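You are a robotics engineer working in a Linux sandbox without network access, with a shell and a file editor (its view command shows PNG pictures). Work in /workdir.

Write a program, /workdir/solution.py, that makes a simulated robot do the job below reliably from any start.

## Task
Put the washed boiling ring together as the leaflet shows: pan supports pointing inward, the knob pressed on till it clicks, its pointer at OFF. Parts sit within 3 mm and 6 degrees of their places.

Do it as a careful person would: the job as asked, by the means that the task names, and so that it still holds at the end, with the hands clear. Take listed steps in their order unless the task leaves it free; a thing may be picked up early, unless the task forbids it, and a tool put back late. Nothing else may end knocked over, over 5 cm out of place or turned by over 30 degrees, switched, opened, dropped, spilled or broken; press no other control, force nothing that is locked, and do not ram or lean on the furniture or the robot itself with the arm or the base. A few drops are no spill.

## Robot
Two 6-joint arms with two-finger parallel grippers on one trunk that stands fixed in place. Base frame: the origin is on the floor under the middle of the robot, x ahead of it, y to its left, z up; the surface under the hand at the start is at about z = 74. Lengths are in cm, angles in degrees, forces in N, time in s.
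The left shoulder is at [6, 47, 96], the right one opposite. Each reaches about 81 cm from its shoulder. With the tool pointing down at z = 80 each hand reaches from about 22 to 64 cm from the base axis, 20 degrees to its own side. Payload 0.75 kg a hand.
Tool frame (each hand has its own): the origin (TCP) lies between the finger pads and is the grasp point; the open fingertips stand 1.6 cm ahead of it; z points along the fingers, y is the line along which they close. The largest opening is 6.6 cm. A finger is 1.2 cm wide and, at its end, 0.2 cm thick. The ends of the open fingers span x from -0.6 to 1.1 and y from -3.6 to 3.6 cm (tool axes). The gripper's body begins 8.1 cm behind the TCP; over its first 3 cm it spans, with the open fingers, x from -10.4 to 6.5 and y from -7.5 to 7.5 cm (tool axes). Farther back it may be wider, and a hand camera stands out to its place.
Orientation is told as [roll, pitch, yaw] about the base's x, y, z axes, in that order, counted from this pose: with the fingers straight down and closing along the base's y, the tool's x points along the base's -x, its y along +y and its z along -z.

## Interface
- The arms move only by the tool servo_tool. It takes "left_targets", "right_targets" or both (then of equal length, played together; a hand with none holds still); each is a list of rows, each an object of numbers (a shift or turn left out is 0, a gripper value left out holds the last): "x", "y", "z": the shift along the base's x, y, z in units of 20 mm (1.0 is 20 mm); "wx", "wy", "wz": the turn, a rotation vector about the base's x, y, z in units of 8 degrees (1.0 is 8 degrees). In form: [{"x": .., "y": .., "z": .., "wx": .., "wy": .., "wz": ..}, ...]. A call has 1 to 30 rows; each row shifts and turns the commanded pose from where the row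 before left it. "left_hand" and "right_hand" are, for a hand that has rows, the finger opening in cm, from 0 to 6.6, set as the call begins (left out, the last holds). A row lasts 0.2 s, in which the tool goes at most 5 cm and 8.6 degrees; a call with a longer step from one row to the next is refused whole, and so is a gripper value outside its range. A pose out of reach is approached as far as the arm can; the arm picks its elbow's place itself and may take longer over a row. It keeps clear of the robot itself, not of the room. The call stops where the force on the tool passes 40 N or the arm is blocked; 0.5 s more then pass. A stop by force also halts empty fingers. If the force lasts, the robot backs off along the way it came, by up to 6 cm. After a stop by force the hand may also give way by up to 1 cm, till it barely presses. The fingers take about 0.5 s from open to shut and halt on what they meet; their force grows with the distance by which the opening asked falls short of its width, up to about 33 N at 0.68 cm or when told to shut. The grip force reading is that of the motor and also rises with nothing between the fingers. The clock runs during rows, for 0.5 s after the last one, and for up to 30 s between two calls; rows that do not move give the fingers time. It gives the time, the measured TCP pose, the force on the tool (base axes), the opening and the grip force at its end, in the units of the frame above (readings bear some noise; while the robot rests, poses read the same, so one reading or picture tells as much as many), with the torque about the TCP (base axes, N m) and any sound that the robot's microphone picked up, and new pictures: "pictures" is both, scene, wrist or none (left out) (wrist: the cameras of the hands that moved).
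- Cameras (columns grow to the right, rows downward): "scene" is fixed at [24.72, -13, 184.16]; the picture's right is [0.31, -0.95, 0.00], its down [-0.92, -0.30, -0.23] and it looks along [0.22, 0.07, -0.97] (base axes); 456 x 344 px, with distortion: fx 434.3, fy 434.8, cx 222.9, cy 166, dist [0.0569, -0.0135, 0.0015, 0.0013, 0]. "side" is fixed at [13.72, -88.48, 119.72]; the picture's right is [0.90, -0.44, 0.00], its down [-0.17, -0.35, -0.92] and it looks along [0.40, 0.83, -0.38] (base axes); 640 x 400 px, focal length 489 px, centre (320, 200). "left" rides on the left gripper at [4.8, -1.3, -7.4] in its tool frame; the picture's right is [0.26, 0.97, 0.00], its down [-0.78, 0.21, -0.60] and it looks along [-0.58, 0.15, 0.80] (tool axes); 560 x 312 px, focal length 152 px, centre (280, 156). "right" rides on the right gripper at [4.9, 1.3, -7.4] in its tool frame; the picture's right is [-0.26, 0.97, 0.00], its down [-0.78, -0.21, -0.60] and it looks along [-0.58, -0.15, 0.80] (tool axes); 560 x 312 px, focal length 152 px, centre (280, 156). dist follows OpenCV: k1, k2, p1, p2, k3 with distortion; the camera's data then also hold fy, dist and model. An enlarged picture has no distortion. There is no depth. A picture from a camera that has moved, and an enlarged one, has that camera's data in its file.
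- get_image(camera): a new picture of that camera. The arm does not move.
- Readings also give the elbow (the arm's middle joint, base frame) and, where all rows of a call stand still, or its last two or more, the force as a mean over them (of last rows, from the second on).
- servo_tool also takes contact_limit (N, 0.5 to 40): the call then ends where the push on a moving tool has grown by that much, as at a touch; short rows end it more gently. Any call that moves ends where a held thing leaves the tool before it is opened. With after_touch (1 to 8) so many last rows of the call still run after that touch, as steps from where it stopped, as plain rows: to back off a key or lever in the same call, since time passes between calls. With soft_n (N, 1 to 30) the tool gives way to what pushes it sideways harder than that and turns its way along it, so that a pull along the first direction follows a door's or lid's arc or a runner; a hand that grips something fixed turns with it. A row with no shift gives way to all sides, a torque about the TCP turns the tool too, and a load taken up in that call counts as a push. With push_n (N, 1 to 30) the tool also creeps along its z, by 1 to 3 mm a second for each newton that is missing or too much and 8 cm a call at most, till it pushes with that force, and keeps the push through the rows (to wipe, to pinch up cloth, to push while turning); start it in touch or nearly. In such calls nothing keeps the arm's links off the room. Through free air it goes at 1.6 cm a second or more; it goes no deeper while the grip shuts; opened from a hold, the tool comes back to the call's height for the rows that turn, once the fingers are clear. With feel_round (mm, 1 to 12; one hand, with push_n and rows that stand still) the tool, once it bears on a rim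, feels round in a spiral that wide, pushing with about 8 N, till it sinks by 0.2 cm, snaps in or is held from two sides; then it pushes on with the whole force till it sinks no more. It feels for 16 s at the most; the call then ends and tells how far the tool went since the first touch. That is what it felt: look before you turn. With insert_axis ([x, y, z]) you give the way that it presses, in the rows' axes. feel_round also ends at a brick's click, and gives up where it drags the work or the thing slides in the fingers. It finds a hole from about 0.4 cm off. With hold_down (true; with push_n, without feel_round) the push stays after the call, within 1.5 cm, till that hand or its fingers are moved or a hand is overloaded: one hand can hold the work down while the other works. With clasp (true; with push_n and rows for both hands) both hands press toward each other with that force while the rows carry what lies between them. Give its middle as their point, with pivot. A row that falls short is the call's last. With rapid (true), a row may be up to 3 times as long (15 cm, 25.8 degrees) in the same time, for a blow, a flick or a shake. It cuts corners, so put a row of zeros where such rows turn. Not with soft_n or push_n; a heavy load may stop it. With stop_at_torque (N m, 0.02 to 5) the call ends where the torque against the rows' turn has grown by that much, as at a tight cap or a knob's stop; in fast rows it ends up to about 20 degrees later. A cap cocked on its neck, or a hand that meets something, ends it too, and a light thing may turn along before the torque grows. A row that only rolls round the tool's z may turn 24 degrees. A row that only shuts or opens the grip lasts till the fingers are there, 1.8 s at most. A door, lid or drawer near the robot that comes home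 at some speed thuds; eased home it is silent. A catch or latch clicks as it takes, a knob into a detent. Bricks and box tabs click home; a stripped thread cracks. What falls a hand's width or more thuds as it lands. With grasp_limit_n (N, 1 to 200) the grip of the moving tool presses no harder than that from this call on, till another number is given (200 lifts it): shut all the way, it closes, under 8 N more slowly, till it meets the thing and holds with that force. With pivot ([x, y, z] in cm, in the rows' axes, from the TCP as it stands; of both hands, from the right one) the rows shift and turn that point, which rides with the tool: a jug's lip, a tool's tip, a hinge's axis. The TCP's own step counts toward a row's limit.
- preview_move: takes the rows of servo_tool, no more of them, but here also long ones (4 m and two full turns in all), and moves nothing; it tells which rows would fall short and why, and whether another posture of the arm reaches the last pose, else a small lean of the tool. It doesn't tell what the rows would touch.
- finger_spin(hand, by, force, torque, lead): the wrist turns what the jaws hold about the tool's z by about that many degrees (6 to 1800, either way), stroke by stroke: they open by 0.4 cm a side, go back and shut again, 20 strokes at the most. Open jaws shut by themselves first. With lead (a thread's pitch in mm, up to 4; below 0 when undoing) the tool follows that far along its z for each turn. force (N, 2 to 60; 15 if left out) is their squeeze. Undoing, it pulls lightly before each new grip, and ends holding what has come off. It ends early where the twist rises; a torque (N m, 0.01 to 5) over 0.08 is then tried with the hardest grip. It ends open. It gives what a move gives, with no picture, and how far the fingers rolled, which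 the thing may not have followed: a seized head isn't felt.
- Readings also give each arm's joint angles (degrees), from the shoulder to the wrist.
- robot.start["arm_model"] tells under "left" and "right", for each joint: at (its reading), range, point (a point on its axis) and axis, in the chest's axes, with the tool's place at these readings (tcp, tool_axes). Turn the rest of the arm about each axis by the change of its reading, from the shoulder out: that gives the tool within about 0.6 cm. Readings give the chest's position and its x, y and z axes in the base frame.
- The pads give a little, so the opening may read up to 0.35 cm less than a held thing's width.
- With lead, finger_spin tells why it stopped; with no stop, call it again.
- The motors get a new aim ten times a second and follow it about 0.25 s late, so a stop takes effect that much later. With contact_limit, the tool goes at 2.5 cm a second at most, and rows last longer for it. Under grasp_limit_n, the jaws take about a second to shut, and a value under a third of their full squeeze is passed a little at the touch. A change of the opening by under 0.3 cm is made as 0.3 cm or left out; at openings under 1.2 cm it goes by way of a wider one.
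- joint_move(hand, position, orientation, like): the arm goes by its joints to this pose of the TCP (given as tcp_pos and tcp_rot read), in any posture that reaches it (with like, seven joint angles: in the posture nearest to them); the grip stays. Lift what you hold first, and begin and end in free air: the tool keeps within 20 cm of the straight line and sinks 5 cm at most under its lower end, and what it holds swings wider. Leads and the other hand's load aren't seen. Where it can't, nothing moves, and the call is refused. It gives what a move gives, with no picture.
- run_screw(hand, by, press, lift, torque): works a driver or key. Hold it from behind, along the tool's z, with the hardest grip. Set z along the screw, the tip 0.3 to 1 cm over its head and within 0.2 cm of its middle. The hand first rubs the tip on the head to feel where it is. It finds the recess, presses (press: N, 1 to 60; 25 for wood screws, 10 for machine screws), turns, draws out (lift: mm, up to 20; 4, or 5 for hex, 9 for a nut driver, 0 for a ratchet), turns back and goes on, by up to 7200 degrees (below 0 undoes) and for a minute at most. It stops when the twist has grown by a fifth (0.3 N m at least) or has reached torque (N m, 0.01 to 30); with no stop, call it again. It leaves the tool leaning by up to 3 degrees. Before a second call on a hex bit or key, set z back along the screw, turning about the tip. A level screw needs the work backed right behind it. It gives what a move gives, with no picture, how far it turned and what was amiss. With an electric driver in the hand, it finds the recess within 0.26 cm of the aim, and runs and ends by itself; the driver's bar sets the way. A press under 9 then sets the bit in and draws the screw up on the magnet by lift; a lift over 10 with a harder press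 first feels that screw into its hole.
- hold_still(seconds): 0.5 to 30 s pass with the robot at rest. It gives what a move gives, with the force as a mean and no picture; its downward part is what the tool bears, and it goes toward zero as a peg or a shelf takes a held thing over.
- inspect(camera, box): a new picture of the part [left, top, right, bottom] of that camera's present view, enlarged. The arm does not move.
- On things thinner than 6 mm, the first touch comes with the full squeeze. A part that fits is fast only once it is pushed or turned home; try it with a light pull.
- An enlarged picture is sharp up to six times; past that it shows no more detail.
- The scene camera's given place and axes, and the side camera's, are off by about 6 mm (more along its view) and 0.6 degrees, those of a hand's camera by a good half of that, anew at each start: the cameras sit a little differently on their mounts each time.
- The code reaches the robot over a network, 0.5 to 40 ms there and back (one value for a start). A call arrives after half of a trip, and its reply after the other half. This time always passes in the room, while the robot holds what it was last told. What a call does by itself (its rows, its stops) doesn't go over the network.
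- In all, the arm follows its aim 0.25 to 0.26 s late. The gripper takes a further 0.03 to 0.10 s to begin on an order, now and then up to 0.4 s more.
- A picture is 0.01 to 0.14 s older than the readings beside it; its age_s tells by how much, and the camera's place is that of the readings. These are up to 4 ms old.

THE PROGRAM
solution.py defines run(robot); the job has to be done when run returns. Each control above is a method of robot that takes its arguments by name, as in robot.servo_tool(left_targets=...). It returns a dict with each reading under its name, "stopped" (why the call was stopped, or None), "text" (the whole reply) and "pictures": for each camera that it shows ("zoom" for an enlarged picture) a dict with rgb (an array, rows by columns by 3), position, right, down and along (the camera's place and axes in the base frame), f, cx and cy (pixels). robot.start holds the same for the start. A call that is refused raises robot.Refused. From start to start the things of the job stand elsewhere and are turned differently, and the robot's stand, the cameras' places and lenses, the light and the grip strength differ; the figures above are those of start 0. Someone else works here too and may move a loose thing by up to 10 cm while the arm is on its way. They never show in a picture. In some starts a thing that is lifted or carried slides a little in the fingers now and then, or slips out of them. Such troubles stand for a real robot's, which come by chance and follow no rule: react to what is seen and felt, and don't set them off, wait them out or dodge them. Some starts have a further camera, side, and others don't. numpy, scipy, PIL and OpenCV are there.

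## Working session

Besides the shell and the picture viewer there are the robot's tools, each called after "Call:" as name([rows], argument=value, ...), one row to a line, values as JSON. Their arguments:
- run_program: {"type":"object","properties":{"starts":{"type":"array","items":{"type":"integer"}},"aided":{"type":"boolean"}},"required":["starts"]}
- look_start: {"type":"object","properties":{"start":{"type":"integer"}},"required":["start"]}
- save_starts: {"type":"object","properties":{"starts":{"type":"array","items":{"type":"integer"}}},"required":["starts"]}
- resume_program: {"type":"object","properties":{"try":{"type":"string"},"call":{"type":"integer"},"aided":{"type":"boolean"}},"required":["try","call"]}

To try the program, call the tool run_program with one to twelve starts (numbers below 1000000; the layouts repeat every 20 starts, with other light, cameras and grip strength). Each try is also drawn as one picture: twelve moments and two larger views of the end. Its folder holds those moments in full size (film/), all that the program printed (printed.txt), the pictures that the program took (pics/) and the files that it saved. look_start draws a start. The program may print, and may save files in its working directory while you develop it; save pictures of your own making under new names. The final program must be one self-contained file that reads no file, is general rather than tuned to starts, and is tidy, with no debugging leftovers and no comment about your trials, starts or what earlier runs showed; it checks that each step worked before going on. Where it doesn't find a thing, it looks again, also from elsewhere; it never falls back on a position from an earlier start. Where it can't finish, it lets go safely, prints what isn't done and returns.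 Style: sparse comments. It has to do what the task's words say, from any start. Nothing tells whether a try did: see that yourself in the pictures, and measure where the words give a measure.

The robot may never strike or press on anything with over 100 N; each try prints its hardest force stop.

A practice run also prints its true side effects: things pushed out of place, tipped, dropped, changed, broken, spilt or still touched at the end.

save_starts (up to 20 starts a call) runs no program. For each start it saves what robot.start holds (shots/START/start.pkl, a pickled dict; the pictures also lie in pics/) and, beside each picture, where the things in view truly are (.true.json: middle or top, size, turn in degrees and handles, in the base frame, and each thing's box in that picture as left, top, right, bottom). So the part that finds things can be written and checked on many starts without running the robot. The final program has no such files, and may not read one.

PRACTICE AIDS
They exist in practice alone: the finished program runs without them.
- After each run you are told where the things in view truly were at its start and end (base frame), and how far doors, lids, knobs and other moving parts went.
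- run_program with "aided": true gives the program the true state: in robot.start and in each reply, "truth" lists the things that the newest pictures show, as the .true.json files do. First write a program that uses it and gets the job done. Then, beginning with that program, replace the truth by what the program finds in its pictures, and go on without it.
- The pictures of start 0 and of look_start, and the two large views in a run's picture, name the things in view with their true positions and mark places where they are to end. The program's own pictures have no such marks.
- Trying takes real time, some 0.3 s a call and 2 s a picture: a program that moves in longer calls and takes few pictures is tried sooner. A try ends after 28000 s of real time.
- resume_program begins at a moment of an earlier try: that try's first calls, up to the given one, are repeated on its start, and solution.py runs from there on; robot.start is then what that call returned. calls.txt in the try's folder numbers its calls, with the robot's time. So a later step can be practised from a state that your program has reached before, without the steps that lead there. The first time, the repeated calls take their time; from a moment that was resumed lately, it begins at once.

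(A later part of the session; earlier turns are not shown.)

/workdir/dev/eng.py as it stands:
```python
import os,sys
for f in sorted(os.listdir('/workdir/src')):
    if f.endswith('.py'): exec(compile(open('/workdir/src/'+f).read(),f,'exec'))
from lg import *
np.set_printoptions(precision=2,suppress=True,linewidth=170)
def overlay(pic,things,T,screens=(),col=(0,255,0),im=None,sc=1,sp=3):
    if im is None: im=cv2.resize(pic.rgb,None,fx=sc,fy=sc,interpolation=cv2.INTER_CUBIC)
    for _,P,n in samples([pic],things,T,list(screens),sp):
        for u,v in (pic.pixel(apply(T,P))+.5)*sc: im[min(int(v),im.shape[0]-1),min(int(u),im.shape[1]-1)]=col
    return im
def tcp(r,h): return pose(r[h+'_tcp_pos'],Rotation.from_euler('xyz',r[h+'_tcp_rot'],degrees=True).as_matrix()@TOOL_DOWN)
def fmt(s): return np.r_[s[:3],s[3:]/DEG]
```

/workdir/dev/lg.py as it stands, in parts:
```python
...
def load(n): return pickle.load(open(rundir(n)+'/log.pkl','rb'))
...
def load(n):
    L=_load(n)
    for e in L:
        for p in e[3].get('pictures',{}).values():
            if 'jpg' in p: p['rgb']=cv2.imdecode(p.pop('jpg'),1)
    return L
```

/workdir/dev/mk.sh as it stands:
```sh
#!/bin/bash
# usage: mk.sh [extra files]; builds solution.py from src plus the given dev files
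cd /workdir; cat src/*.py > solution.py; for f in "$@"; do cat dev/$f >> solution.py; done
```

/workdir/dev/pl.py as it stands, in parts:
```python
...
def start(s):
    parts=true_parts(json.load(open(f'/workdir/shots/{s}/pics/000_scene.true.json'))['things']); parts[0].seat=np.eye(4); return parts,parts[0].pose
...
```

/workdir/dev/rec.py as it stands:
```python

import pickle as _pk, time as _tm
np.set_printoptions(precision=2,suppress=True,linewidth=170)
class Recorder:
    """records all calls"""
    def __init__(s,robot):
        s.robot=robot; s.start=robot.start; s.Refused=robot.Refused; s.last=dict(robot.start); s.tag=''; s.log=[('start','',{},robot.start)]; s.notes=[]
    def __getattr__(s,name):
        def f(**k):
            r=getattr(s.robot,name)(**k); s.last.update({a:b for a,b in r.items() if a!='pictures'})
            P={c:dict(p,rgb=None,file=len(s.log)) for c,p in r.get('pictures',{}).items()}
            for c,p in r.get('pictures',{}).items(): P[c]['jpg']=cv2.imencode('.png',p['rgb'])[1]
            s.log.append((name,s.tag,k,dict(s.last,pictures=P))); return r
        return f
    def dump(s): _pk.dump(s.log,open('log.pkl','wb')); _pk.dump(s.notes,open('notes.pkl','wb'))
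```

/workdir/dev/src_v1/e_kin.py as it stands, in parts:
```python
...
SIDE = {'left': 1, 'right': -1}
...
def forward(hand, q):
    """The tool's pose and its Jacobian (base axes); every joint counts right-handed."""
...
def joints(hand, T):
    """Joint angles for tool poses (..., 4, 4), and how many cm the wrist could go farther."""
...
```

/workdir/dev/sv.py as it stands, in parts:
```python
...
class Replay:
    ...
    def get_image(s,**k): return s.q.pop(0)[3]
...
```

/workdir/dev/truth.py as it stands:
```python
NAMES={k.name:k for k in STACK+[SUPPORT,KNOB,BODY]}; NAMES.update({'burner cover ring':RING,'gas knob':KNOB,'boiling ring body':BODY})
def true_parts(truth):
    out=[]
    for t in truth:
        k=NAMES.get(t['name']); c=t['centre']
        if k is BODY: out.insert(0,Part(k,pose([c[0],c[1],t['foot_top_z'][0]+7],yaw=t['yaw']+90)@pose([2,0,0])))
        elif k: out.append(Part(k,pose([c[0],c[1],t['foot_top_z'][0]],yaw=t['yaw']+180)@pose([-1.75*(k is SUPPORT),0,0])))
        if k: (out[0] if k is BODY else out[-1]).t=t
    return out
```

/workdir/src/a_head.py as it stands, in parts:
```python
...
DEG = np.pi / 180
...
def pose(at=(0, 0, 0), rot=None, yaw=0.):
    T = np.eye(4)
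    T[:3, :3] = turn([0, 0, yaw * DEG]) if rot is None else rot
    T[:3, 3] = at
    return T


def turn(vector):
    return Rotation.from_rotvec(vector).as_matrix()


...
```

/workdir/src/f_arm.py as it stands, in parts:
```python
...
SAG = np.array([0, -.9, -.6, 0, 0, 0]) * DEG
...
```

Call:
run_program(starts=[0,5,7], aided=true)

```text
start 0: the program ran to its end; ended at 275 s after 150 calls; force stops 0; side effects: ring knob is still touched; picture: runs/020_start0/film.png
truly, at the start (base frame, cm): boiling ring body middle [44.8, -9.1, 78.5], turned -89.0 degrees; pan support middle [28.4, -41.1, 78.1], turned -100.0 degrees; pan support middle [38.0, -41.7, 78.1], turned -81.0 degrees; pan support middle [47.1, -38.2, 78.1], turned -98.0 degrees; pan support middle [67.6, -39.5, 78.1], turned -84.0 degrees; drip dish middle [37.2, 25.7, 74.9], turned -109.0 degrees; burner head middle [57.1, 15.7, 76.5], turned -91.0 degrees; large flame crown middle [33.5, -29.4, 75.1], turned -89.0 degrees; burner cover ring middle [58.0, -31.0, 74.4], turned -86.0 degrees; small flame crown middle [59.5, 26.3, 75.7], turned -118.0 degrees; burner cap middle [68.3, 26.9, 74.8], turned -84.0 degrees; gas knob middle [47.7, -28.0, 75.1], turned -88.0 degrees
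truly, at the end (base frame, cm): boiling ring body middle [44.6, -9.3, 78.5], turned -88.0 degrees; pan support middle [28.4, -41.1, 78.1], turned -100.0 degrees; pan support middle [38.0, -41.7, 78.1], turned -81.0 degrees; pan support middle [47.1, -38.2, 78.1], turned -98.0 degrees; pan support middle [67.6, -39.5, 78.1], turned -84.0 degrees; drip dish middle [37.2, 25.7, 74.9], turned -109.0 degrees; burner head middle [57.1, 15.7, 76.5], turned -91.0 degrees; large flame crown middle [33.5, -29.4, 75.1], turned -89.0 degrees; burner cover ring middle [58.0, -31.0, 74.4], turned -86.0 degrees; small flame crown middle [59.5, 26.3, 75.7], turned -118.0 degrees; burner cap middle [68.3, 26.9, 74.8], turned -84.0 degrees; gas knob middle [30.8, -9.9, 82.8], turned -89.0 degrees
Traceback (most recent call last):

start 5: the program ran to its end; ended at 160 s after 83 calls; force stops 0; side effects: ring knob is still touched; picture: runs/020_start5/film.png
truly, at the start (base frame, cm): boiling ring body middle [49.9, 1.1, 78.5], turned -91.0 degrees; pan support middle [29.2, -31.8, 78.1], turned -77.0 degrees; pan support middle [43.7, -30.0, 78.1], turned -91.0 degrees; pan support middle [49.1, -31.7, 78.1], turned -90.0 degrees; pan support middle [66.5, -25.2, 78.1], turned -117.0 degrees; drip dish middle [36.9, 29.8, 74.9], turned 3.0 degrees; burner head middle [54.7, 22.1, 76.5], turned -92.0 degrees; large flame crown middle [34.1, -19.8, 75.1], turned -86.0 degrees; burner cover ring middle [55.4, -20.0, 74.4], turned -93.0 degrees; small flame crown middle [64.8, 20.7, 75.7], turned 100.0 degrees; burner cap middle [57.3, 39.4, 74.8], turned 85.0 degrees; gas knob middle [44.2, -19.7, 75.1], turned -81.0 degrees
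truly, at the end (base frame, cm): boiling ring body middle [49.9, 1.1, 78.5], turned -91.0 degrees; pan support middle [29.2, -31.8, 78.1], turned -77.0 degrees; pan support middle [43.7, -30.0, 78.1], turned -91.0 degrees; pan support middle [49.1, -31.7, 78.1], turned -90.0 degrees; pan support middle [66.5, -25.2, 78.1], turned -117.0 degrees; drip dish middle [36.9, 29.8, 74.9], turned 3.0 degrees; burner head middle [54.7, 22.1, 76.5], turned -92.0 degrees; large flame crown middle [34.1, -19.8, 75.1], turned -86.0 degrees; burner cover ring middle [55.4, -20.0, 74.4], turned -93.0 degrees; small flame crown middle [64.8, 20.7, 75.7], turned 100.0 degrees; burner cap middle [57.3, 39.4, 74.8], turned 85.0 degrees; gas knob middle [36.2, 1.2, 82.1], turned -90.0 degrees
Traceback (most recent call last):

start 7: the program ran to its end; ended at 321 s after 179 calls; force stops 0; side effects: ring knob is still touched; picture: runs/020_start7/film.png
truly, at the start (base frame, cm): boiling ring body middle [46.5, 11.5, 78.5], turned -90.0 degrees; pan support middle [28.1, -13.5, 78.1], turned -84.0 degrees; pan support middle [36.2, -22.4, 78.1], turned -51.0 degrees; pan support middle [48.2, -22.4, 78.1], turned -108.0 degrees; pan support middle [62.1, -21.0, 78.1], turned -92.0 degrees; drip dish middle [36.1, 48.4, 74.9], turned -138.0 degrees; burner head middle [59.0, 33.0, 76.5], turned -171.0 degrees; large flame crown middle [35.7, -9.8, 75.1], turned -90.0 degrees; burner cover ring middle [56.9, -9.4, 74.4], turned -94.0 degrees; small flame crown middle [54.1, 45.4, 75.7], turned -106.0 degrees; burner cap middle [67.5, 47.5, 74.8], turned 110.0 degrees; gas knob middle [44.5, -5.9, 75.1], turned 177.0 degrees
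truly, at the end (base frame, cm): boiling ring body middle [46.5, 11.5, 78.5], turned -90.0 degrees; pan support middle [28.1, -13.5, 78.1], turned -84.0 degrees; pan support middle [36.2, -22.4, 78.1], turned -51.0 degrees; pan support middle [48.2, -22.4, 78.1], turned -108.0 degrees; pan support middle [62.1, -21.0, 78.1], turned -92.0 degrees; drip dish middle [36.1, 48.4, 74.9], turned -138.0 degrees; burner head middle [59.0, 33.0, 76.5], turned -171.0 degrees; large flame crown middle [35.7, -9.8, 75.1], turned -90.0 degrees; burner cover ring middle [56.9, -9.4, 74.4], turned -94.0 degrees; small flame crown middle [54.1, 45.4, 75.7], turned -106.0 degrees; burner cap middle [67.5, 47.5, 74.8], turned 110.0 degrees; gas knob middle [32.8, 11.6, 82.9], turned -91.0 degrees
Traceback (most recent call last):
```

```bash
cd /workdir; for s in 0 5 7; do echo == $s; grep -v '   body' runs/020_start$s/dbg.txt | cut -c1-230 | grep -v '^  File\|^    \|^SURVEY'; done
```

```text
== 0
CAL left [-0.89 0.08 0.05 2.62 0.93 -0.16] [46.43 -8.88 80.91] tilt 0.0 yaw 1.6 true [46.80 -9.07 81.00] tilt 0.0 yaw 1.0
CAL right [-0.66 -0.27 0.16 3.47 -0.77 -1.94] [46.75 -8.64 80.87] tilt 0.0 yaw 1.5 true [46.80 -9.07 81.00] tilt 0.0 yaw 1.0
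  view #46 found 11 of 11
TAKE knob right lean 7 w 1.3 cost 0.3 at [47.72 -27.80 73.88] tilt 0.0 yaw 92.3 #46 t=94
   part #50 m=0.91 n=277 q=0.59/0.55 d[0.4 -0.1 0.2 -0.8 -0.3 -0.4] [0.52 -18.84 -6.87] tilt 0.8 yaw 90.4  TRUE c[0.57 -18.95 -5.90] err[-0.06 0.10 0.13] tilt 0 yaw 91
   part #54 m=0.78 n=391 q=0.58/0.58 d[-0.1 0.0 0.0 0.4 0.2 0.4] [0.53 -18.93 -6.83] tilt 0.4 yaw 90.8  TRUE c[0.57 -18.95 -5.90] err[-0.04 0.02 0.17] tilt 0 yaw 91
   load #61 m=0.77 n=395 q=0.53/0.54 d[-0.0 0.0 0.0 0.4 -0.8 0.2] gap 1.32 [0.57 -19.01 -3.85] tilt 1.1 yaw 91.3  TRUE c[0.67 -19.05 -2.90] err[-0.10 0.02 0.15] tilt 0 yaw 92
 SEAT [-15.80 -0.00 0.10] tilt 0.0 yaw 90.0 #61
   load #66 m=0.76 n=350 q=0.52/0.50 d[0.0 0.0 -0.0 0.0 -0.2 -0.1] gap 1.32 [-15.92 0.25 4.30] tilt 0.2 yaw 90.6  TRUE c[-15.80 0.14 5.40] err[-0.11 0.11 0.00] tilt 1 yaw 91
   load #70 m=0.78 n=363 q=0.52/0.49 d[-0.0 -0.0 0.0 0.0 0.1 -0.0] gap 1.32 [-15.80 -0.07 2.75] tilt 0.0 yaw 89.4  TRUE c[-15.70 -0.16 3.80] err[-0.10 0.09 0.05] tilt 1 yaw 90
   load #74 m=0.77 n=356 q=0.50/0.48 d[0.0 0.0 0.0 0.0 -0.1 -0.0] gap 1.32 [-15.66 0.14 2.01] tilt 0.2 yaw 90.0  TRUE c[-15.60 0.04 3.10] err[-0.07 0.10 0.01] tilt 1 yaw 91
   dip #77 short -0.00 F [-3 -4 2]
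   pressed #78 [0.05 0.04 0.29] F [4 6 3]
   load #81 m=0.78 n=391 q=0.52/0.52 d[-0.0 -0.0 -0.0 -0.0 0.1 -0.0] gap 1.32 [-15.79 0.03 0.15] tilt 0.2 yaw 90.1  TRUE c[-15.70 -0.06 1.20] err[-0.08 0.09 0.05] tilt 1 yaw 91
   SAID #82 ['the right tool went since the first touch: [-0.08, 0.0, -0.01]'] F [10 -7 12]
   load #86 m=0.80 n=395 q=0.51/0.51 d[-0.0 -0.0 -0.0 -0.1 0.0 -0.0] gap 1.32 [-15.84 -0.00 0.58] tilt 1.9 yaw 86.6  TRUE c[-15.70 -0.16 1.70] err[-0.17 0.17 -0.02] tilt 3 yaw 87
   load #90 m=0.71 n=306 q=0.46/0.48 d[-0.0 0.0 -0.0 -0.1 -0.2 0.0] gap 1.32 [-19.48 1.88 4.03] tilt 1.8 yaw 94.3  TRUE c[-19.37 1.70 5.10] err[-0.08 0.18 0.03] tilt 1 yaw 95
   load #95 m=0.70 n=352 q=0.39/0.46 WIDE d[0.0 -0.0 0.0 -0.8 -2.6 1.6] gap 1.32 [-15.66 0.16 2.00] tilt 2.6 yaw 91.7  TRUE c[-15.60 -0.06 3.00] err[-0.07 0.17 0.10] tilt 2 yaw 91
   dip #97 short 0.19 F [-2 -4 3]
   pressed #98 [0.04 -0.04 0.29] F [2 4 12]
   load #101 m=0.73 n=382 q=0.47/0.45 d[0.0 0.0 -0.0 0.2 0.1 -0.0] gap 1.32 [-15.80 0.00 0.17] tilt 0.4 yaw 89.9  TRUE c[-15.70 -0.16 1.20] err[-0.10 0.17 0.07] tilt 4 yaw 89
   SAID #102 ['the right tool went since the first touch: [0.02, 0.01, -0.03]'] F [-2 -0 11]
   load #106 m=0.68 n=395 q=0.47/0.46 d[0.1 0.0 -0.0 0.2 -0.3 -0.3] gap 1.32 [-15.85 -0.01 1.06] tilt 1.5 yaw 90.2  TRUE c[-15.71 0.08 2.10] err[-0.12 -0.08 0.06] tilt 2 yaw 88
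   load #110 m=0.70 n=389 q=0.48/0.45 d[0.0 0.0 -0.0 0.2 -0.1 -0.1] gap 1.32 [-15.79 -0.47 4.25] tilt 0.9 yaw 90.4  TRUE c[-15.72 -0.42 5.30] err[-0.06 -0.04 0.05] tilt 2 yaw 89
   load #115 m=0.68 n=351 q=0.47/0.45 d[0.0 0.0 0.0 0.1 -0.2 -0.0] gap 1.32 [-15.81 0.25 2.06] tilt 0.7 yaw 90.0  TRUE c[-15.70 0.28 3.10] err[-0.12 -0.04 0.06] tilt 1 yaw 88
   dip #119 short 0.16 F [0 -1 2]
   pressed #120 [-0.05 -0.05 0.27] F [2 2 8]
   load #123 m=0.69 n=389 q=0.48/0.45 d[-0.0 0.0 -0.0 0.1 0.2 -0.1] gap 1.32 [-15.86 -0.01 0.15] tilt 0.2 yaw 90.4  TRUE c[-15.71 0.08 1.20] err[-0.15 -0.09 0.05] tilt 1 yaw 89
   SAID #124 ['the right tool went since the first touch: [0.03, 0.04, -0.01]'] F [0 0 10]
   load #128 m=0.67 n=395 q=0.47/0.45 d[0.0 -0.0 0.0 0.1 -0.6 -0.0] gap 1.32 [-15.86 -0.02 0.78] tilt 0.4 yaw 90.2  TRUE c[-15.71 -0.02 1.90] err[-0.14 0.00 -0.02] tilt 1 yaw 89
   load #132 m=0.64 n=382 q=0.46/0.44 d[0.0 0.0 -0.0 0.0 -0.3 0.0] gap 1.32 [-16.12 -0.35 3.90] tilt 1.3 yaw 90.0  TRUE c[-16.02 -0.41 5.00] err[-0.08 0.08 0.00] tilt 1 yaw 89
   load #137 m=0.66 n=351 q=0.47/0.46 d[0.0 0.0 0.0 0.0 -0.3 0.0] gap 1.32 [-15.69 0.21 2.16] tilt 0.9 yaw 89.9  TRUE c[-15.60 0.17 3.20] err[-0.09 0.02 0.06] tilt 1 yaw 89
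   dip #141 short 0.30 F [-1 -3 3]
   pressed #142 [-0.01 -0.08 0.32] F [2 2 6]
   load #145 m=0.66 n=377 q=0.45/0.44 d[-0.0 0.0 0.0 0.0 0.1 -0.0] gap 1.32 [-15.84 -0.03 0.16] tilt 0.2 yaw 90.1  TRUE c[-15.71 -0.12 1.20] err[-0.13 0.09 0.06] tilt 1 yaw 89
   SAID #146 ['the right tool went since the first touch: [-0.01, 0.01, -0.02]'] F [0 0 9]
   load #150 m=0.65 n=379 q=0.45/0.44 d[0.0 -0.0 -0.0 0.0 -0.3 -0.0] gap 1.32 [-15.86 -0.02 0.76] tilt 0.7 yaw 89.9  TRUE c[-15.81 -0.12 1.80] err[-0.03 0.09 0.06] tilt 1 yaw 89
Traceback (most recent call last):
<run_path>.Trouble: the knob does not go into its seat

== 5
CAL left [-0.44 0.10 0.13 2.07 -1.12 -2.86] [52.32 1.30 80.97] tilt 0.0 yaw -0.4 true [51.90 1.07 81.00] tilt 0.0 yaw -1.0
CAL right [0.03 0.01 0.06 0.03 -0.09 0.26] [52.02 0.98 80.91] tilt 0.0 yaw -0.8 true [51.90 1.07 81.00] tilt 0.0 yaw -1.0
  view #43 found 11 of 11
TAKE knob right lean 0 w 1.3 cost 0.9 at [44.12 -19.95 73.92] tilt 0.1 yaw 98.3 #43 t=89
   part #48 m=0.87 n=293 q=0.64/0.64 d[0.1 -0.0 0.1 0.2 0.1 0.8] [-7.59 -20.94 -6.91] tilt 0.1 yaw 99.9  TRUE c[-7.34 -20.90 -5.90] err[-0.25 -0.05 0.09] tilt 0 yaw 100
   part #52 m=0.88 n=413 q=0.63/0.63 d[-0.0 -0.0 0.0 0.2 0.1 0.1] [-7.56 -20.94 -6.87] tilt 0.3 yaw 100.0  TRUE c[-7.34 -20.90 -5.90] err[-0.22 -0.04 0.13] tilt 0 yaw 100
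   load #61 m=0.77 n=411 q=0.53/0.54 d[0.0 0.0 -0.0 -0.2 0.2 0.0] gap 1.34 [-7.40 -20.83 -3.92] tilt 0.3 yaw 100.0  TRUE c[-7.24 -20.89 -2.90] err[-0.17 0.07 0.08] tilt 0 yaw 100
 SEAT [-15.80 0.00 0.10] tilt 0.0 yaw 90.0 #61
   load #66 m=0.74 n=348 q=0.53/0.53 d[-0.0 0.0 -0.0 0.0 -0.2 -0.0] gap 1.34 [-16.13 0.20 4.06] tilt 0.7 yaw 90.4  TRUE c[-16.00 0.06 5.10] err[-0.13 0.13 0.06] tilt 1 yaw 91
   load #70 m=0.81 n=348 q=0.54/0.54 d[0.0 -0.0 -0.0 -0.0 -0.2 0.0] gap 1.34 [-15.59 -0.29 2.47] tilt 0.4 yaw 89.8  TRUE c[-15.49 -0.44 3.60] err[-0.10 0.15 -0.03] tilt 1 yaw 90
   load #74 m=0.76 n=373 q=0.51/0.50 d[0.0 -0.0 0.0 -0.0 -0.1 -0.0] gap 1.34 [-15.67 0.15 2.10] tilt 0.1 yaw 89.8  TRUE c[-15.60 0.06 3.20] err[-0.07 0.09 -0.00] tilt 0 yaw 90
   dip #78 short 0.12 F [-4 -6 2]
   pressed #79 [0.03 0.04 0.25] F [7 11 1]
   load #82 m=0.78 n=412 q=0.50/0.50 d[-0.0 0.0 0.0 0.0 0.3 -0.1] gap 1.34 [-15.79 0.04 0.18] tilt 0.5 yaw 90.0  TRUE c[-15.70 -0.04 1.20] err[-0.08 0.09 0.08] tilt 1 yaw 90
Traceback (most recent call last):
<run_path>.Trouble: the right arm stopped: stopped in row 5 (right hand): it sank and bears again, or is held from two sides; the commanded pose is now the measured one

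== 7
CAL left [0.56 0.01 0.18 -2.81 -0.36 -0.35] [48.32 10.98 80.93] tilt 0.0 yaw -0.2 true [48.50 11.50 81.00] tilt 0.0 yaw 0.0
CAL right [0.27 0.12 0.10 -0.62 -0.74 -2.12] [48.71 11.50 80.97] tilt 0.0 yaw 0.2 true [48.50 11.50 81.00] tilt 0.0 yaw 0.0
  view #45 found 11 of 11
TAKE knob right lean -7 w 3.6 cost 3.2 RELAY at [44.71 -5.95 73.98] tilt 0.1 yaw -2.7 #45 t=90
   part #50 m=0.79 n=281 q=0.58/0.58 d[-0.1 0.1 -0.0 1.1 0.0 2.4] [-4.10 -17.35 -7.03] tilt 1.0 yaw -0.5  TRUE c[-4.00 -17.40 -5.90] err[-0.10 0.04 -0.03] tilt 0 yaw -3
   part #54 m=0.73 n=362 q=0.56/0.57 d[0.0 0.0 0.1 -0.5 -0.4 -1.3] [-4.10 -17.34 -6.98] tilt 0.7 yaw -1.8  TRUE c[-4.00 -17.40 -5.90] err[-0.11 0.05 0.02] tilt 0 yaw -3
   load #65 m=0.67 n=396 q=0.51/0.47 d[-0.0 -0.1 0.0 -0.2 0.4 0.2] gap 3.73 [-4.50 -17.80 -4.79] tilt 1.1 yaw -1.4  TRUE c[-4.40 -17.80 -3.70] err[-0.08 0.01 0.01] tilt 2 yaw -2
 LAY [32.73 1.91 80.97] tilt 0.0 yaw 15.3 #65
   load #71 m=0.67 n=396 q=0.52/0.52 d[0.0 -0.0 0.0 0.0 0.0 0.0] gap 3.73 [-15.73 -9.60 2.27] tilt 0.1 yaw 14.9  TRUE c[-15.70 -9.60 3.30] err[-0.03 -0.00 0.07] tilt 1 yaw 14
   dip #73 short 0.29 F [-4 -7 7]
TAKE knob left lean 7 w 1.3 cost 0.3 at [32.73 1.91 80.97] tilt 0.0 yaw 15.3 #79 t=165
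   part #84 m=0.69 n=425 q=0.53/0.52 d[-0.0 -0.0 0.2 -0.3 0.2 -0.8] [-16.00 -9.54 0.12] tilt 0.3 yaw 14.3  TRUE c[-16.00 -9.50 1.10] err[0.00 -0.03 0.12] tilt 0 yaw 14
   part #88 m=0.75 n=384 q=0.57/0.57 d[-0.0 -0.0 -0.0 0.1 -0.1 0.4] [-16.00 -9.56 0.12] tilt 0.2 yaw 14.7  TRUE c[-16.00 -9.50 1.10] err[0.01 -0.05 0.12] tilt 0 yaw 14
   load #97 m=0.80 n=347 q=0.58/0.58 d[-0.0 -0.0 0.0 0.3 1.1 -0.5] gap 1.32 [-15.99 -9.58 2.92] tilt 1.4 yaw 14.0  TRUE c[-16.00 -9.50 3.90] err[0.03 -0.07 0.12] tilt 0 yaw 14
 SEAT [-15.80 -0.00 0.10] tilt 0.0 yaw 90.0 #97
   load #102 m=0.75 n=298 q=0.56/0.57 d[0.0 -0.0 -0.0 -0.0 -0.9 0.1] gap 1.32 [-15.75 -0.06 5.71] tilt 1.2 yaw 90.1  TRUE c[-15.60 -0.10 6.80] err[-0.15 0.02 0.01] tilt 1 yaw 90
   load #106 m=0.75 n=321 q=0.55/0.55 d[0.0 0.0 0.0 -0.0 -0.4 0.0] gap 1.32 [-15.84 0.14 2.77] tilt 0.8 yaw 90.3  TRUE c[-15.70 0.10 3.80] err[-0.14 0.02 0.07] tilt 0 yaw 90
   load #110 m=0.78 n=321 q=0.56/0.56 d[0.0 0.0 0.0 -0.0 -0.1 0.0] gap 1.32 [-15.75 -0.05 1.87] tilt 0.4 yaw 89.9  TRUE c[-15.60 -0.10 2.90] err[-0.14 0.04 0.07] tilt 0 yaw 90
   dip #111 short 0.12 F [-0 -1 3]
   pressed #112 [-0.02 -0.03 0.24] F [2 -2 12]
   load #115 m=0.76 n=339 q=0.56/0.56 d[-0.0 0.0 0.0 0.0 0.0 0.0] gap 1.32 [-15.82 -0.02 0.18] tilt 0.3 yaw 89.9  TRUE c[-15.70 0.00 1.20] err[-0.11 -0.02 0.08] tilt 1 yaw 90
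   SAID #116 ['the left tool went since the first touch: [-0.01, -0.02, -0.01]'] F [-10 12 14]
   load #120 m=0.77 n=342 q=0.56/0.57 d[0.0 0.0 0.0 0.1 -0.3 0.0] gap 1.32 [-15.86 0.05 0.84] tilt 1.6 yaw 89.5  TRUE c[-15.70 0.00 1.90] err[-0.14 0.03 0.04] tilt 1 yaw 90
   load #124 m=0.75 n=321 q=0.57/0.58 d[-0.0 -0.0 -0.0 -0.0 0.1 0.0] gap 1.32 [-15.88 0.15 3.82] tilt 0.9 yaw 90.6  TRUE c[-15.80 0.10 4.90] err[-0.07 0.03 0.02] tilt 0 yaw 91
   load #129 m=0.80 n=318 q=0.58/0.58 d[0.0 0.0 -0.0 -0.0 0.0 -0.0] gap 1.32 [-15.68 -0.07 1.90] tilt 0.1 yaw 89.9  TRUE c[-15.60 -0.10 3.00] err[-0.07 0.03 0.00] tilt 0 yaw 90
   dip #131 short 0.16 F [0 -1 4]
   pressed #132 [-0.03 -0.01 0.24] F [2 -5 13]
   load #135 m=0.77 n=346 q=0.56/0.55 d[-0.0 0.0 0.0 -0.0 0.2 0.0] gap 1.32 [-15.83 -0.02 0.18] tilt 0.6 yaw 90.2  TRUE c[-15.70 0.00 1.20] err[-0.13 -0.01 0.08] tilt 1 yaw 90
   SAID #136 ['the left tool went since the first touch: [0.01, -0.02, 0.0]'] F [-6 9 13]
   load #140 m=0.76 n=342 q=0.55/0.56 d[0.0 -0.0 -0.0 0.0 -0.3 0.0] gap 1.32 [-15.86 0.05 0.94] tilt 1.5 yaw 90.0  TRUE c[-15.70 0.00 2.00] err[-0.14 0.03 0.04] tilt 1 yaw 90
   load #144 m=0.76 n=321 q=0.58/0.57 d[-0.0 -0.0 -0.0 -0.0 0.1 0.1] gap 1.32 [-16.02 0.08 3.68] tilt 1.3 yaw 90.2  TRUE c[-15.90 0.10 4.70] err[-0.10 -0.04 0.08] tilt 1 yaw 90
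   load #149 m=0.79 n=319 q=0.57/0.57 d[0.0 0.0 -0.0 0.0 -0.1 0.0] gap 1.32 [-15.68 -0.08 1.96] tilt 0.1 yaw 90.2  TRUE c[-15.60 -0.10 3.00] err[-0.08 0.02 0.06] tilt 1 yaw 90
   dip #151 short 0.31 F [3 -3 3]
   pressed #152 [-0.02 0.03 0.27] F [1 -3 5]
   load #155 m=0.75 n=339 q=0.55/0.55 d[-0.0 0.0 0.0 0.0 0.2 0.0] gap 1.32 [-15.85 0.04 0.20] tilt 0.5 yaw 90.0  TRUE c[-15.70 0.00 1.20] err[-0.15 0.05 0.10] tilt 1 yaw 90
   SAID #156 ['the left tool went since the first touch: [0.05, -0.03, -0.02]'] F [-3 4 13]
   load #160 m=0.75 n=343 q=0.56/0.56 d[0.0 -0.0 0.0 0.0 -0.2 0.1] gap 1.32 [-15.86 0.05 0.66] tilt 0.5 yaw 89.7  TRUE c[-15.70 0.10 1.70] err[-0.16 -0.05 0.06] tilt 0 yaw 90
   load #164 m=0.73 n=323 q=0.55/0.55 d[-0.0 -0.0 -0.0 -0.2 0.6 0.1] gap 1.32 [-15.97 0.10 3.77] tilt 0.9 yaw 89.8  TRUE c[-15.90 0.10 4.80] err[-0.06 -0.02 0.07] tilt 0 yaw 90
   load #169 m=0.75 n=318 q=0.55/0.55 d[0.0 0.0 0.0 -0.1 0.1 0.0] gap 1.32 [-15.72 -0.15 2.14] tilt 0.5 yaw 89.9  TRUE c[-15.60 -0.10 3.20] err[-0.13 -0.04 0.04] tilt 1 yaw 90
   dip #170 short 0.30 F [0 -1 2]
   pressed #171 [-0.02 0.03 0.25] F [1 -3 9]
   load #174 m=0.79 n=349 q=0.56/0.57 d[0.0 0.0 0.0 0.0 -0.7 -0.0] gap 1.32 [-15.81 0.04 0.18] tilt 0.2 yaw 90.0  TRUE c[-15.70 0.10 1.20] err[-0.11 -0.07 0.08] tilt 0 yaw 90
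   SAID #175 ['the left tool went since the first touch: [0.02, -0.03, -0.01]'] F [-8 9 12]
   load #179 m=0.74 n=341 q=0.55/0.55 d[-0.0 0.0 -0.0 0.1 0.3 -0.0] gap 1.32 [-15.83 0.07 0.88] tilt 1.4 yaw 89.5  TRUE c[-15.70 0.10 1.90] err[-0.11 -0.05 0.08] tilt 1 yaw 89
Traceback (most recent call last):
<run_path>.Trouble: the knob does not go into its seat
```

```bash
cd /workdir; ls runs/020_start5; cat runs/020_start5/printed.txt; cd dev; python -c "
from eng import *
for n,h,rng in (('020_start5','right',range(76,84)),('020_start0','right',range(76,87)),('020_start7','left',range(110,120))):
  L=load(n); print(n, set(k for e in L for k in e[3]))
  print([(i,e[3]['heard']) for i,e in enumerate(L) if 'heard' in e[3]['text']])
  for i in rng:
    e=L[i]; r=e[3]
    if e[0] in('servo_tool','hold_still'):
        print(i,e[0],r['time'],r[h+'_tcp_pos'],r[h+'_force'],r.get(h+'_mean force'),r[h+'_finger_gap'],r[h+'_grip_force'],r['stopped'],[(t['centre'],t['yaw'],t['tilt']) for t in r['truth'] if 'knob' in t['name']])
L=load('020_start5'); print(L[-1][3]['text']); print([t for t in L[-2][3]['truth'] if 'knob' in t['name'] or 'body' in t['name']])
" | cut -c1-900
```

```text
calls.txt
dbg.txt
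film
film.png
log.pkl
notes.pkl
pics
printed.txt
solution.py
Traceback (most recent call last):
020_start5 {"left joints allow a turn about the tool's z of", 'pictures', "right joints allow a turn about the tool's z of", 'taken', '2.17 times; it has an f, cx and cy of its own', 'left_wrist_torque', '2.15 times; it has an f, cx and cy of its own', '2.81 times; it has an f, cx and cy of its own', '2.80 times; it has an f, cx and cy of its own', 'left_force', '2.18 times; it has an f, cx and cy of its own', 'the right tool went since the first touch', 'right_joint angles', 'chest position', 'chest axes', 'text', 'left_tcp_rot', 'right_mean force', '2.16 times; it has an f, cx and cy of its own', 'right_tcp_pos', 'left_finger_gap', 'right_elbow', '2.94 times; it has an f, cx and cy of its own', 'left_elbow', 'right_grip_force', '4.00 times; it has an f, cx and cy of its own', '3.37 times; it has an f, cx and cy of its own', '2.96 times; it has an f, cx and cy of its own', '3.36 times; 
[(83, 'snap')]
76 servo_tool 144.9 [36.3, 0.77, 85.34] [2.4, 4.4, 1.6] [-6.44, -10.31, 0.4] 1.34 25.2 None [([36.2, 1.3, 83.9], -91.0, 1)]
77 servo_tool 146.1 [36.31, 0.78, 85.34] [-7.6, -11.2, -1.4] [-6.44, -10.31, 0.4] 1.34 25.5 None [([36.2, 1.3, 83.9], -91.0, 1)]
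78 servo_tool 147.6 [36.32, 0.73, 84.34] [-3.9, -5.9, 1.7] [-6.44, -10.31, 0.4] 1.34 24.8 None [([36.2, 1.2, 82.9], -91.0, 2)]
79 servo_tool 149.9 [36.34, 0.76, 83.67] [7.3, 10.9, 0.6] [-6.44, -10.31, 0.4] 1.34 24.5 None [([36.2, 1.3, 82.2], -91.0, 1)]
80 hold_still 150.9 [36.34, 0.76, 83.67] [7.6, 9.9, 0.2] [7.09, 10.46, 0.35] 1.34 24.9 None [([36.2, 1.3, 82.2], -91.0, 1)]
83 servo_tool 160.5 [36.28, 0.65, 83.5] [-0.7, 0.4, 2.3] [0.65, 0.09, 9.83] 1.34 25.0 stopped in row 5 (right hand): it sank and bears again, or is held from two sides; the commanded pose is now the measured one [([36.2, 1.2, 82.1], -90.0, 0)]
020_start0 {'3.39 times; it has an f, cx and cy of its own', '3.46 times; it has an f, cx and cy of its own', "left joints allow a turn about the tool's z of", 'pictures', "right joints allow a turn about the tool's z of", 'taken', 'left_wrist_torque', '2.81 times; it has an f, cx and cy of its own', '3.25 times; it has an f, cx and cy of its own', '3.44 times; it has an f, cx and cy of its own', 'left_force', '2.03 times; it has an f, cx and cy of its own', 'the right tool went since the first touch', 'right_joint angles', 'chest position', 'chest axes', 'text', 'left_tcp_rot', 'right_mean force', 'right_tcp_pos', 'left_finger_gap', 'right_elbow', 'left_elbow', 'right_grip_force', '2.06 times; it has an f, cx and cy of its own', '4.00 times; it has an f, cx and cy of its own', '3.37 times; it has an f, cx and cy of its own', '3.22 times; it has an f, cx and cy of its own', 'right_force'
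[]
76 servo_tool 148.8 [31.55, -9.01, 85.23] [-3.4, -5.8, 1.7] [-3.65, -5.72, 1.44] 1.32 32.6 None [([31.2, -9.3, 84.0], -89.0, 1)]
77 servo_tool 150.3 [31.48, -9.17, 83.97] [-2.9, -4.1, 2.1] [-3.65, -5.72, 1.44] 1.32 33.0 None [([31.1, -9.5, 82.7], -88.0, 2)]
78 servo_tool 152.1 [31.52, -9.13, 83.46] [3.7, 6.2, 2.6] [-3.65, -5.72, 1.44] 1.32 32.8 None [([31.1, -9.4, 82.2], -88.0, 1)]
79 hold_still 153.1 [31.52, -9.13, 83.46] [2.6, 5.7, 1.6] [3.31, 6.51, 1.81] 1.32 32.6 None [([31.1, -9.4, 82.2], -88.0, 1)]
82 servo_tool 171.1 [31.43, -9.18, 83.4] [10.0, -6.7, 11.5] [4.6, -3.63, 10.28] 1.32 33.0 None [([31.1, -9.4, 82.2], -93.0, 3)]
83 servo_tool 171.8 [31.33, -9.2, 83.83] [16.3, 4.1, -11.2] [4.6, -3.63, 10.28] 1.32 32.9 None [([31.0, -9.5, 82.6], -92.0, 3)]
84 hold_still 172.9 [31.33, -9.19, 83.86] [17.4, 5.3, -10.7] [17.7, 5.45, -10.91] 1.32 33.4 None [([31.0, -9.5, 82.7], -92.0, 3)]
020_start7 {'3.46 times; it has an f, cx and cy of its own', '3.20 times; it has an f, cx and cy of its own', "left joints allow a turn about the tool's z of", 'pictures', "right joints allow a turn about the tool's z of", 'taken', 'left_wrist_torque', '2.80 times; it has an f, cx and cy of its own', '2.81 times; it has an f, cx and cy of its own', '3.25 times; it has an f, cx and cy of its own', '3.44 times; it has an f, cx and cy of its own', 'left_force', 'right_joint angles', 'chest position', 'chest axes', 'text', 'left_tcp_rot', 'right_mean force', '3.97 times; it has an f, cx and cy of its own', 'right_tcp_pos', 'left_finger_gap', 'right_elbow', 'left_elbow', 'right_grip_force', '4.00 times; it has an f, cx and cy of its own', '3.06 times; it has an f, cx and cy of its own', '3.22 times; it has an f, cx and cy of its own', 'right_force', 'stopped', 'right_finger_gap', 'right_tcp_r
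[]
111 servo_tool 203.5 [32.95, 10.82, 84.43] [-0.4, -1.3, 3.3] [0.4, -0.2, 2.68] 1.32 28.1 None [([32.8, 11.5, 82.9], -90.0, 1)]
112 servo_tool 205.1 [32.94, 10.75, 83.76] [2.3, -1.6, 12.3] [0.4, -0.2, 2.68] 1.32 28.6 None [([32.8, 11.5, 82.2], -90.0, 1)]
113 hold_still 206.1 [32.94, 10.75, 83.75] [1.1, -2.7, 10.8] [1.53, -2.26, 11.43] 1.32 28.3 None [([32.8, 11.5, 82.2], -90.0, 1)]
116 servo_tool 223.4 [32.94, 10.72, 83.75] [-10.1, 12.4, 13.6] [-0.94, 2.27, 10.77] 1.32 27.8 None [([32.8, 11.5, 82.2], -91.0, 0)]
117 servo_tool 224.2 [32.98, 10.8, 84.33] [0.1, -1.0, -6.3] [-0.94, 2.27, 10.77] 1.32 28.2 None [([32.8, 11.5, 82.8], -90.0, 1)]
118 hold_still 225.2 [32.97, 10.78, 84.41] [1.2, -0.8, -4.4] [0.5, -0.81, -5.72] 1.32 28.3 None [([32.8, 11.5, 82.9], -90.0, 1)]
time: 160.5
left_tcp_pos: [19.6, 49.19, 108.04]
left_tcp_rot: [-2.0, -0.9, -2.8]
left_force: [-0.2, 0.0, 1.0]
left_mean force: [0.06, 0.0, 0.04]
left_wrist_torque: [-0.01, 0.02, -0.01]
left_finger_gap: 6.59
left_grip_force: 0.1
left_joint angles: [-12.2, -42.4, 0.0, 121.2, 2.2, 100.8, -14.6]
left_elbow: [-9.49, 43.7, 122.2]
right_tcp_pos: [36.28, 0.65, 83.5]
right_tcp_rot: [1.7, 2.7, -90.2]
right_force: [-0.7, 0.4, 2.3]
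right_mean force: [0.65, 0.09, 9.83]
right_wrist_torque: [0.25, -0.1, -0.02]
right_finger_gap: 1.34
right_grip_force: 25.0
right_joint angles: [57.6, 48.5, 0.0, 57.0, 0.0, 71.3, 147.8]
right_elbow: [20.2, -24.71, 111.39]
right joints allow a turn about the tool's z of: [20.0, -320.0]
the right tool went since the first touch: [-0.06, -0.09, -0.17]
chest position: [-0.0, -0.01, 96.01]
chest axes: [[1.0, 0.0, 0.0001], [0.0, 1.0, 0.0001], [-0.0001, -0.0001, 1.0]]
heard: snap
stopped in row 5 (right hand): it sank and bears again, or is held from two sides; the commanded pose is now the measured one
[{'name': 'boiling ring body', 'centre': [49.9, 1.1, 78.5], 'size': [26.0, 34.0, 9.0], 'yaw': -91.0, 'tilt': 0, 'foot_top_z': [74.0, 83.0]}, {'name': 'gas knob', 'centre': [36.2, 1.3, 82.2], 'size': [3.8, 3.8, 2.2], 'yaw': -91.0, 'tilt': 1, 'foot_top_z': [81.1, 83.4]}]
```

```bash
cd /workdir/dev; cat > kp.py <<'EOF'
from eng import *
import sys
for n in sys.argv[1:]:
  L=load(n)
  for h in SIDE:
    r=L[0][3]; q=joints(h,tcp(r,h))[0]; T=forward(h,q+SAG)[0]; D=[]
    for name,_,k,r in L[1:]:
        if name!='servo_tool' or h+'_targets' not in k: continue
        for row in k[h+'_targets']:
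            T=pose(T[:3,3]+2*np.array([row.get(a,0) for a in 'xyz']),turn(np.array([row.get('w'+a,0) for a in 'xyz'])*8*DEG)@T[:3,:3])
        if 'push_n' in k or r['stopped']: break
        q=joints(h,tcp(r,h))[0]; J=forward(h,q)[1]
        tau=-J.T@np.r_[r[h+'_force'],100*np.array(r[h+'_wrist_torque'])]/100
        D.append(np.r_[(joints(h,T)[0]-q)/DEG,tau,q/DEG])
    D=np.array(D)
    if len(D)<20: continue
    d=np.diff(D,axis=0); d=d[abs(d[:,12:]).max(1)<8]
    print(n,h,len(d),'Kp Nm/deg',np.array([d[:,j]@d[:,6+j]/(d[:,j]@d[:,j]) for j in range(6)]),'corr',np.array([np.corrcoef(d[:,j],d[:,6+j])[0,1] for j in range(6)]),'lag sd',D[:,:6].std(0))
EOF
python kp.py 015_start0 016_start1 016_start3 020_start7
```

```text
015_start0 left 66 Kp Nm/deg [-0.23  1.62  3.16  0.01  1.12  0.05] corr [-0.06  0.54  0.61  0.02  0.22  0.26] lag sd [0.21 0.91 0.58 0.37 0.54 0.31]
015_start0 right 100 Kp Nm/deg [ 0.59  1.76  3.54  0.31 -0.06  0.05] corr [ 0.21  0.6   0.68  0.32 -0.02  0.33] lag sd [0.23 0.88 0.57 0.36 0.45 0.47]
016_start1 left 99 Kp Nm/deg [ 0.63  1.44  3.43  0.   -0.16  0.05] corr [ 0.22  0.52  0.64  0.   -0.05  0.3 ] lag sd [0.18 0.8  0.45 0.34 0.4  0.34]
016_start1 right 86 Kp Nm/deg [ 0.5   2.07  2.29 -0.06  1.28  0.02] corr [ 0.11  0.83  0.55 -0.16  0.4   0.21] lag sd [0.18 0.72 0.48 0.58 0.36 0.62]
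016_start3 left 38 Kp Nm/deg [1.35 1.27 2.95 0.12 0.2  0.06] corr [0.48 0.4  0.61 0.13 0.06 0.3 ] lag sd [0.4  0.87 0.73 0.43 0.77 0.55]
016_start3 right 12 Kp Nm/deg [ 0.04  0.01 -0.45  0.    0.   -0.  ] corr [ 0.58  0.41 -0.83  0.59 -0.34 -0.18] lag sd [ 6.74 16.87  1.09 46.3  16.61 63.09]
020_start7 left 14 Kp Nm/deg [ 1.23  1.15  2.65  0.39  0.54 -0.01] corr [ 0.42  0.56  0.63  0.24  0.2  -0.04] lag sd [0.25 0.72 0.63 0.49 0.46 0.48]
020_start7 right 18 Kp Nm/deg [-0.47  1.62  1.73  0.14  1.45  0.  ] corr [-0.12  0.63  0.3   0.22  0.38  0.04] lag sd [0.16 0.7  0.44 0.22 0.31 0.23]
```

```bash
cd /workdir; cat > dev/x6.py <<'EOF'
def _main(R):
    h='right' if R.start['right_finger_gap']<3 else 'left'
    def show(tag,r):
        t=R.get_image(camera=h)['truth'] if 'heard' in r['text'] or tag=='end' else []
        print(tag,r['time'],r[h+'_tcp_pos'],r[h+'_tcp_rot'],r[h+'_force'],r[h+'_wrist_torque'],r.get('heard'),r['stopped'],[(x['centre'],x['yaw'],x['tilt'],x['foot_top_z']) for x in t if 'knob' in x['name'] or 'body' in x['name']])
    for i in range(10):
        r=R.servo_tool(**{h+'_targets':[dict(z=-.05)]*3+[{}]*2}); show(i,r)
        if r.get('heard') or r[h+'_force'][2]>33 or r['stopped']: break
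    show('end',R.hold_still(seconds=.5))
    for j in range(i+5):
        r=R.servo_tool(**{h+'_targets':[dict(z=.05)]*3+[{}]*2}); show(-j,r)
    show('end',R.hold_still(seconds=.5))
EOF
dev/mk.sh rec.py truth.py dbg.py x6.py; sed -n 78,86p runs/020_start0/calls.txt | cut -c1-150
```

```text
78 152.1 s servo_tool
79 153.1 s hold_still
80 153.2 s get_image
81 153.2 s inspect
82 171.1 s servo_tool
83 171.8 s servo_tool
84 172.9 s hold_still
85 172.9 s get_image
86 172.9 s inspect
```

Call:
resume_program(try="020_start0", call=81, aided=true)

```text
start 0: the program ran to its end; ended at 186 s after 26 calls; force stops 0; side effects: ring knob is still touched; picture: runs/021_start0/film.png
truly, at the start (base frame, cm): boiling ring body middle [44.8, -9.1, 78.5], turned -89.0 degrees; pan support middle [28.4, -41.1, 78.1], turned -100.0 degrees; pan support middle [38.0, -41.7, 78.1], turned -81.0 degrees; pan support middle [47.1, -38.2, 78.1], turned -98.0 degrees; pan support middle [67.6, -39.5, 78.1], turned -84.0 degrees; drip dish middle [37.2, 25.7, 74.9], turned -109.0 degrees; burner head middle [57.1, 15.7, 76.5], turned -91.0 degrees; large flame crown middle [33.5, -29.4, 75.1], turned -89.0 degrees; burner cover ring middle [58.0, -31.0, 74.4], turned -86.0 degrees; small flame crown middle [59.5, 26.3, 75.7], turned -118.0 degrees; burner cap middle [68.3, 26.9, 74.8], turned -84.0 degrees; gas knob middle [47.7, -28.0, 75.1], turned -88.0 degrees
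truly, at the end (base frame, cm): boiling ring body middle [44.8, -9.1, 78.5], turned -88.0 degrees; pan support middle [28.4, -41.1, 78.1], turned -100.0 degrees; pan support middle [38.0, -41.7, 78.1], turned -81.0 degrees; pan support middle [47.1, -38.2, 78.1], turned -98.0 degrees; pan support middle [67.6, -39.5, 78.1], turned -84.0 degrees; drip dish middle [37.2, 25.7, 74.9], turned -109.0 degrees; burner head middle [57.1, 15.7, 76.5], turned -91.0 degrees; large flame crown middle [33.5, -29.4, 75.1], turned -89.0 degrees; burner cover ring middle [58.0, -31.0, 74.4], turned -86.0 degrees; small flame crown middle [59.5, 26.3, 75.7], turned -118.0 degrees; burner cap middle [68.3, 26.9, 74.8], turned -84.0 degrees; gas knob middle [31.1, -9.5, 82.8], turned -88.0 degrees
 cpu 0
```

Call:
resume_program(try="020_start7", call=115, aided=true)

```text
start 7: the program ran to its end; ended at 227 s after 17 calls; force stops 0; side effects: ring knob is still touched; picture: runs/022_start7/film.png
truly, at the start (base frame, cm): boiling ring body middle [46.5, 11.5, 78.5], turned -90.0 degrees; pan support middle [28.1, -13.5, 78.1], turned -84.0 degrees; pan support middle [36.2, -22.4, 78.1], turned -51.0 degrees; pan support middle [48.2, -22.4, 78.1], turned -108.0 degrees; pan support middle [62.1, -21.0, 78.1], turned -92.0 degrees; drip dish middle [36.1, 48.4, 74.9], turned -138.0 degrees; burner head middle [59.0, 33.0, 76.5], turned -171.0 degrees; large flame crown middle [35.7, -9.8, 75.1], turned -90.0 degrees; burner cover ring middle [56.9, -9.4, 74.4], turned -94.0 degrees; small flame crown middle [54.1, 45.4, 75.7], turned -106.0 degrees; burner cap middle [67.5, 47.5, 74.8], turned 110.0 degrees; gas knob middle [44.5, -5.9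, 75.1], turned 177.0 degrees
truly, at the end (base frame, cm): boiling ring body middle [46.5, 11.5, 78.5], turned -90.0 degrees; pan support middle [28.1, -13.5, 78.1], turned -84.0 degrees; pan support middle [36.2, -22.4, 78.1], turned -51.0 degrees; pan support middle [48.2, -22.4, 78.1], turned -108.0 degrees; pan support middle [62.1, -21.0, 78.1], turned -92.0 degrees; drip dish middle [36.1, 48.4, 74.9], turned -138.0 degrees; burner head middle [59.0, 33.0, 76.5], turned -171.0 degrees; large flame crown middle [35.7, -9.8, 75.1], turned -90.0 degrees; burner cover ring middle [56.9, -9.4, 74.4], turned -94.0 degrees; small flame crown middle [54.1, 45.4, 75.7], turned -106.0 degrees; burner cap middle [67.5, 47.5, 74.8], turned 110.0 degrees; gas knob middle [32.8, 11.5, 82.1], turned -90.0 degrees
 cpu 0
```

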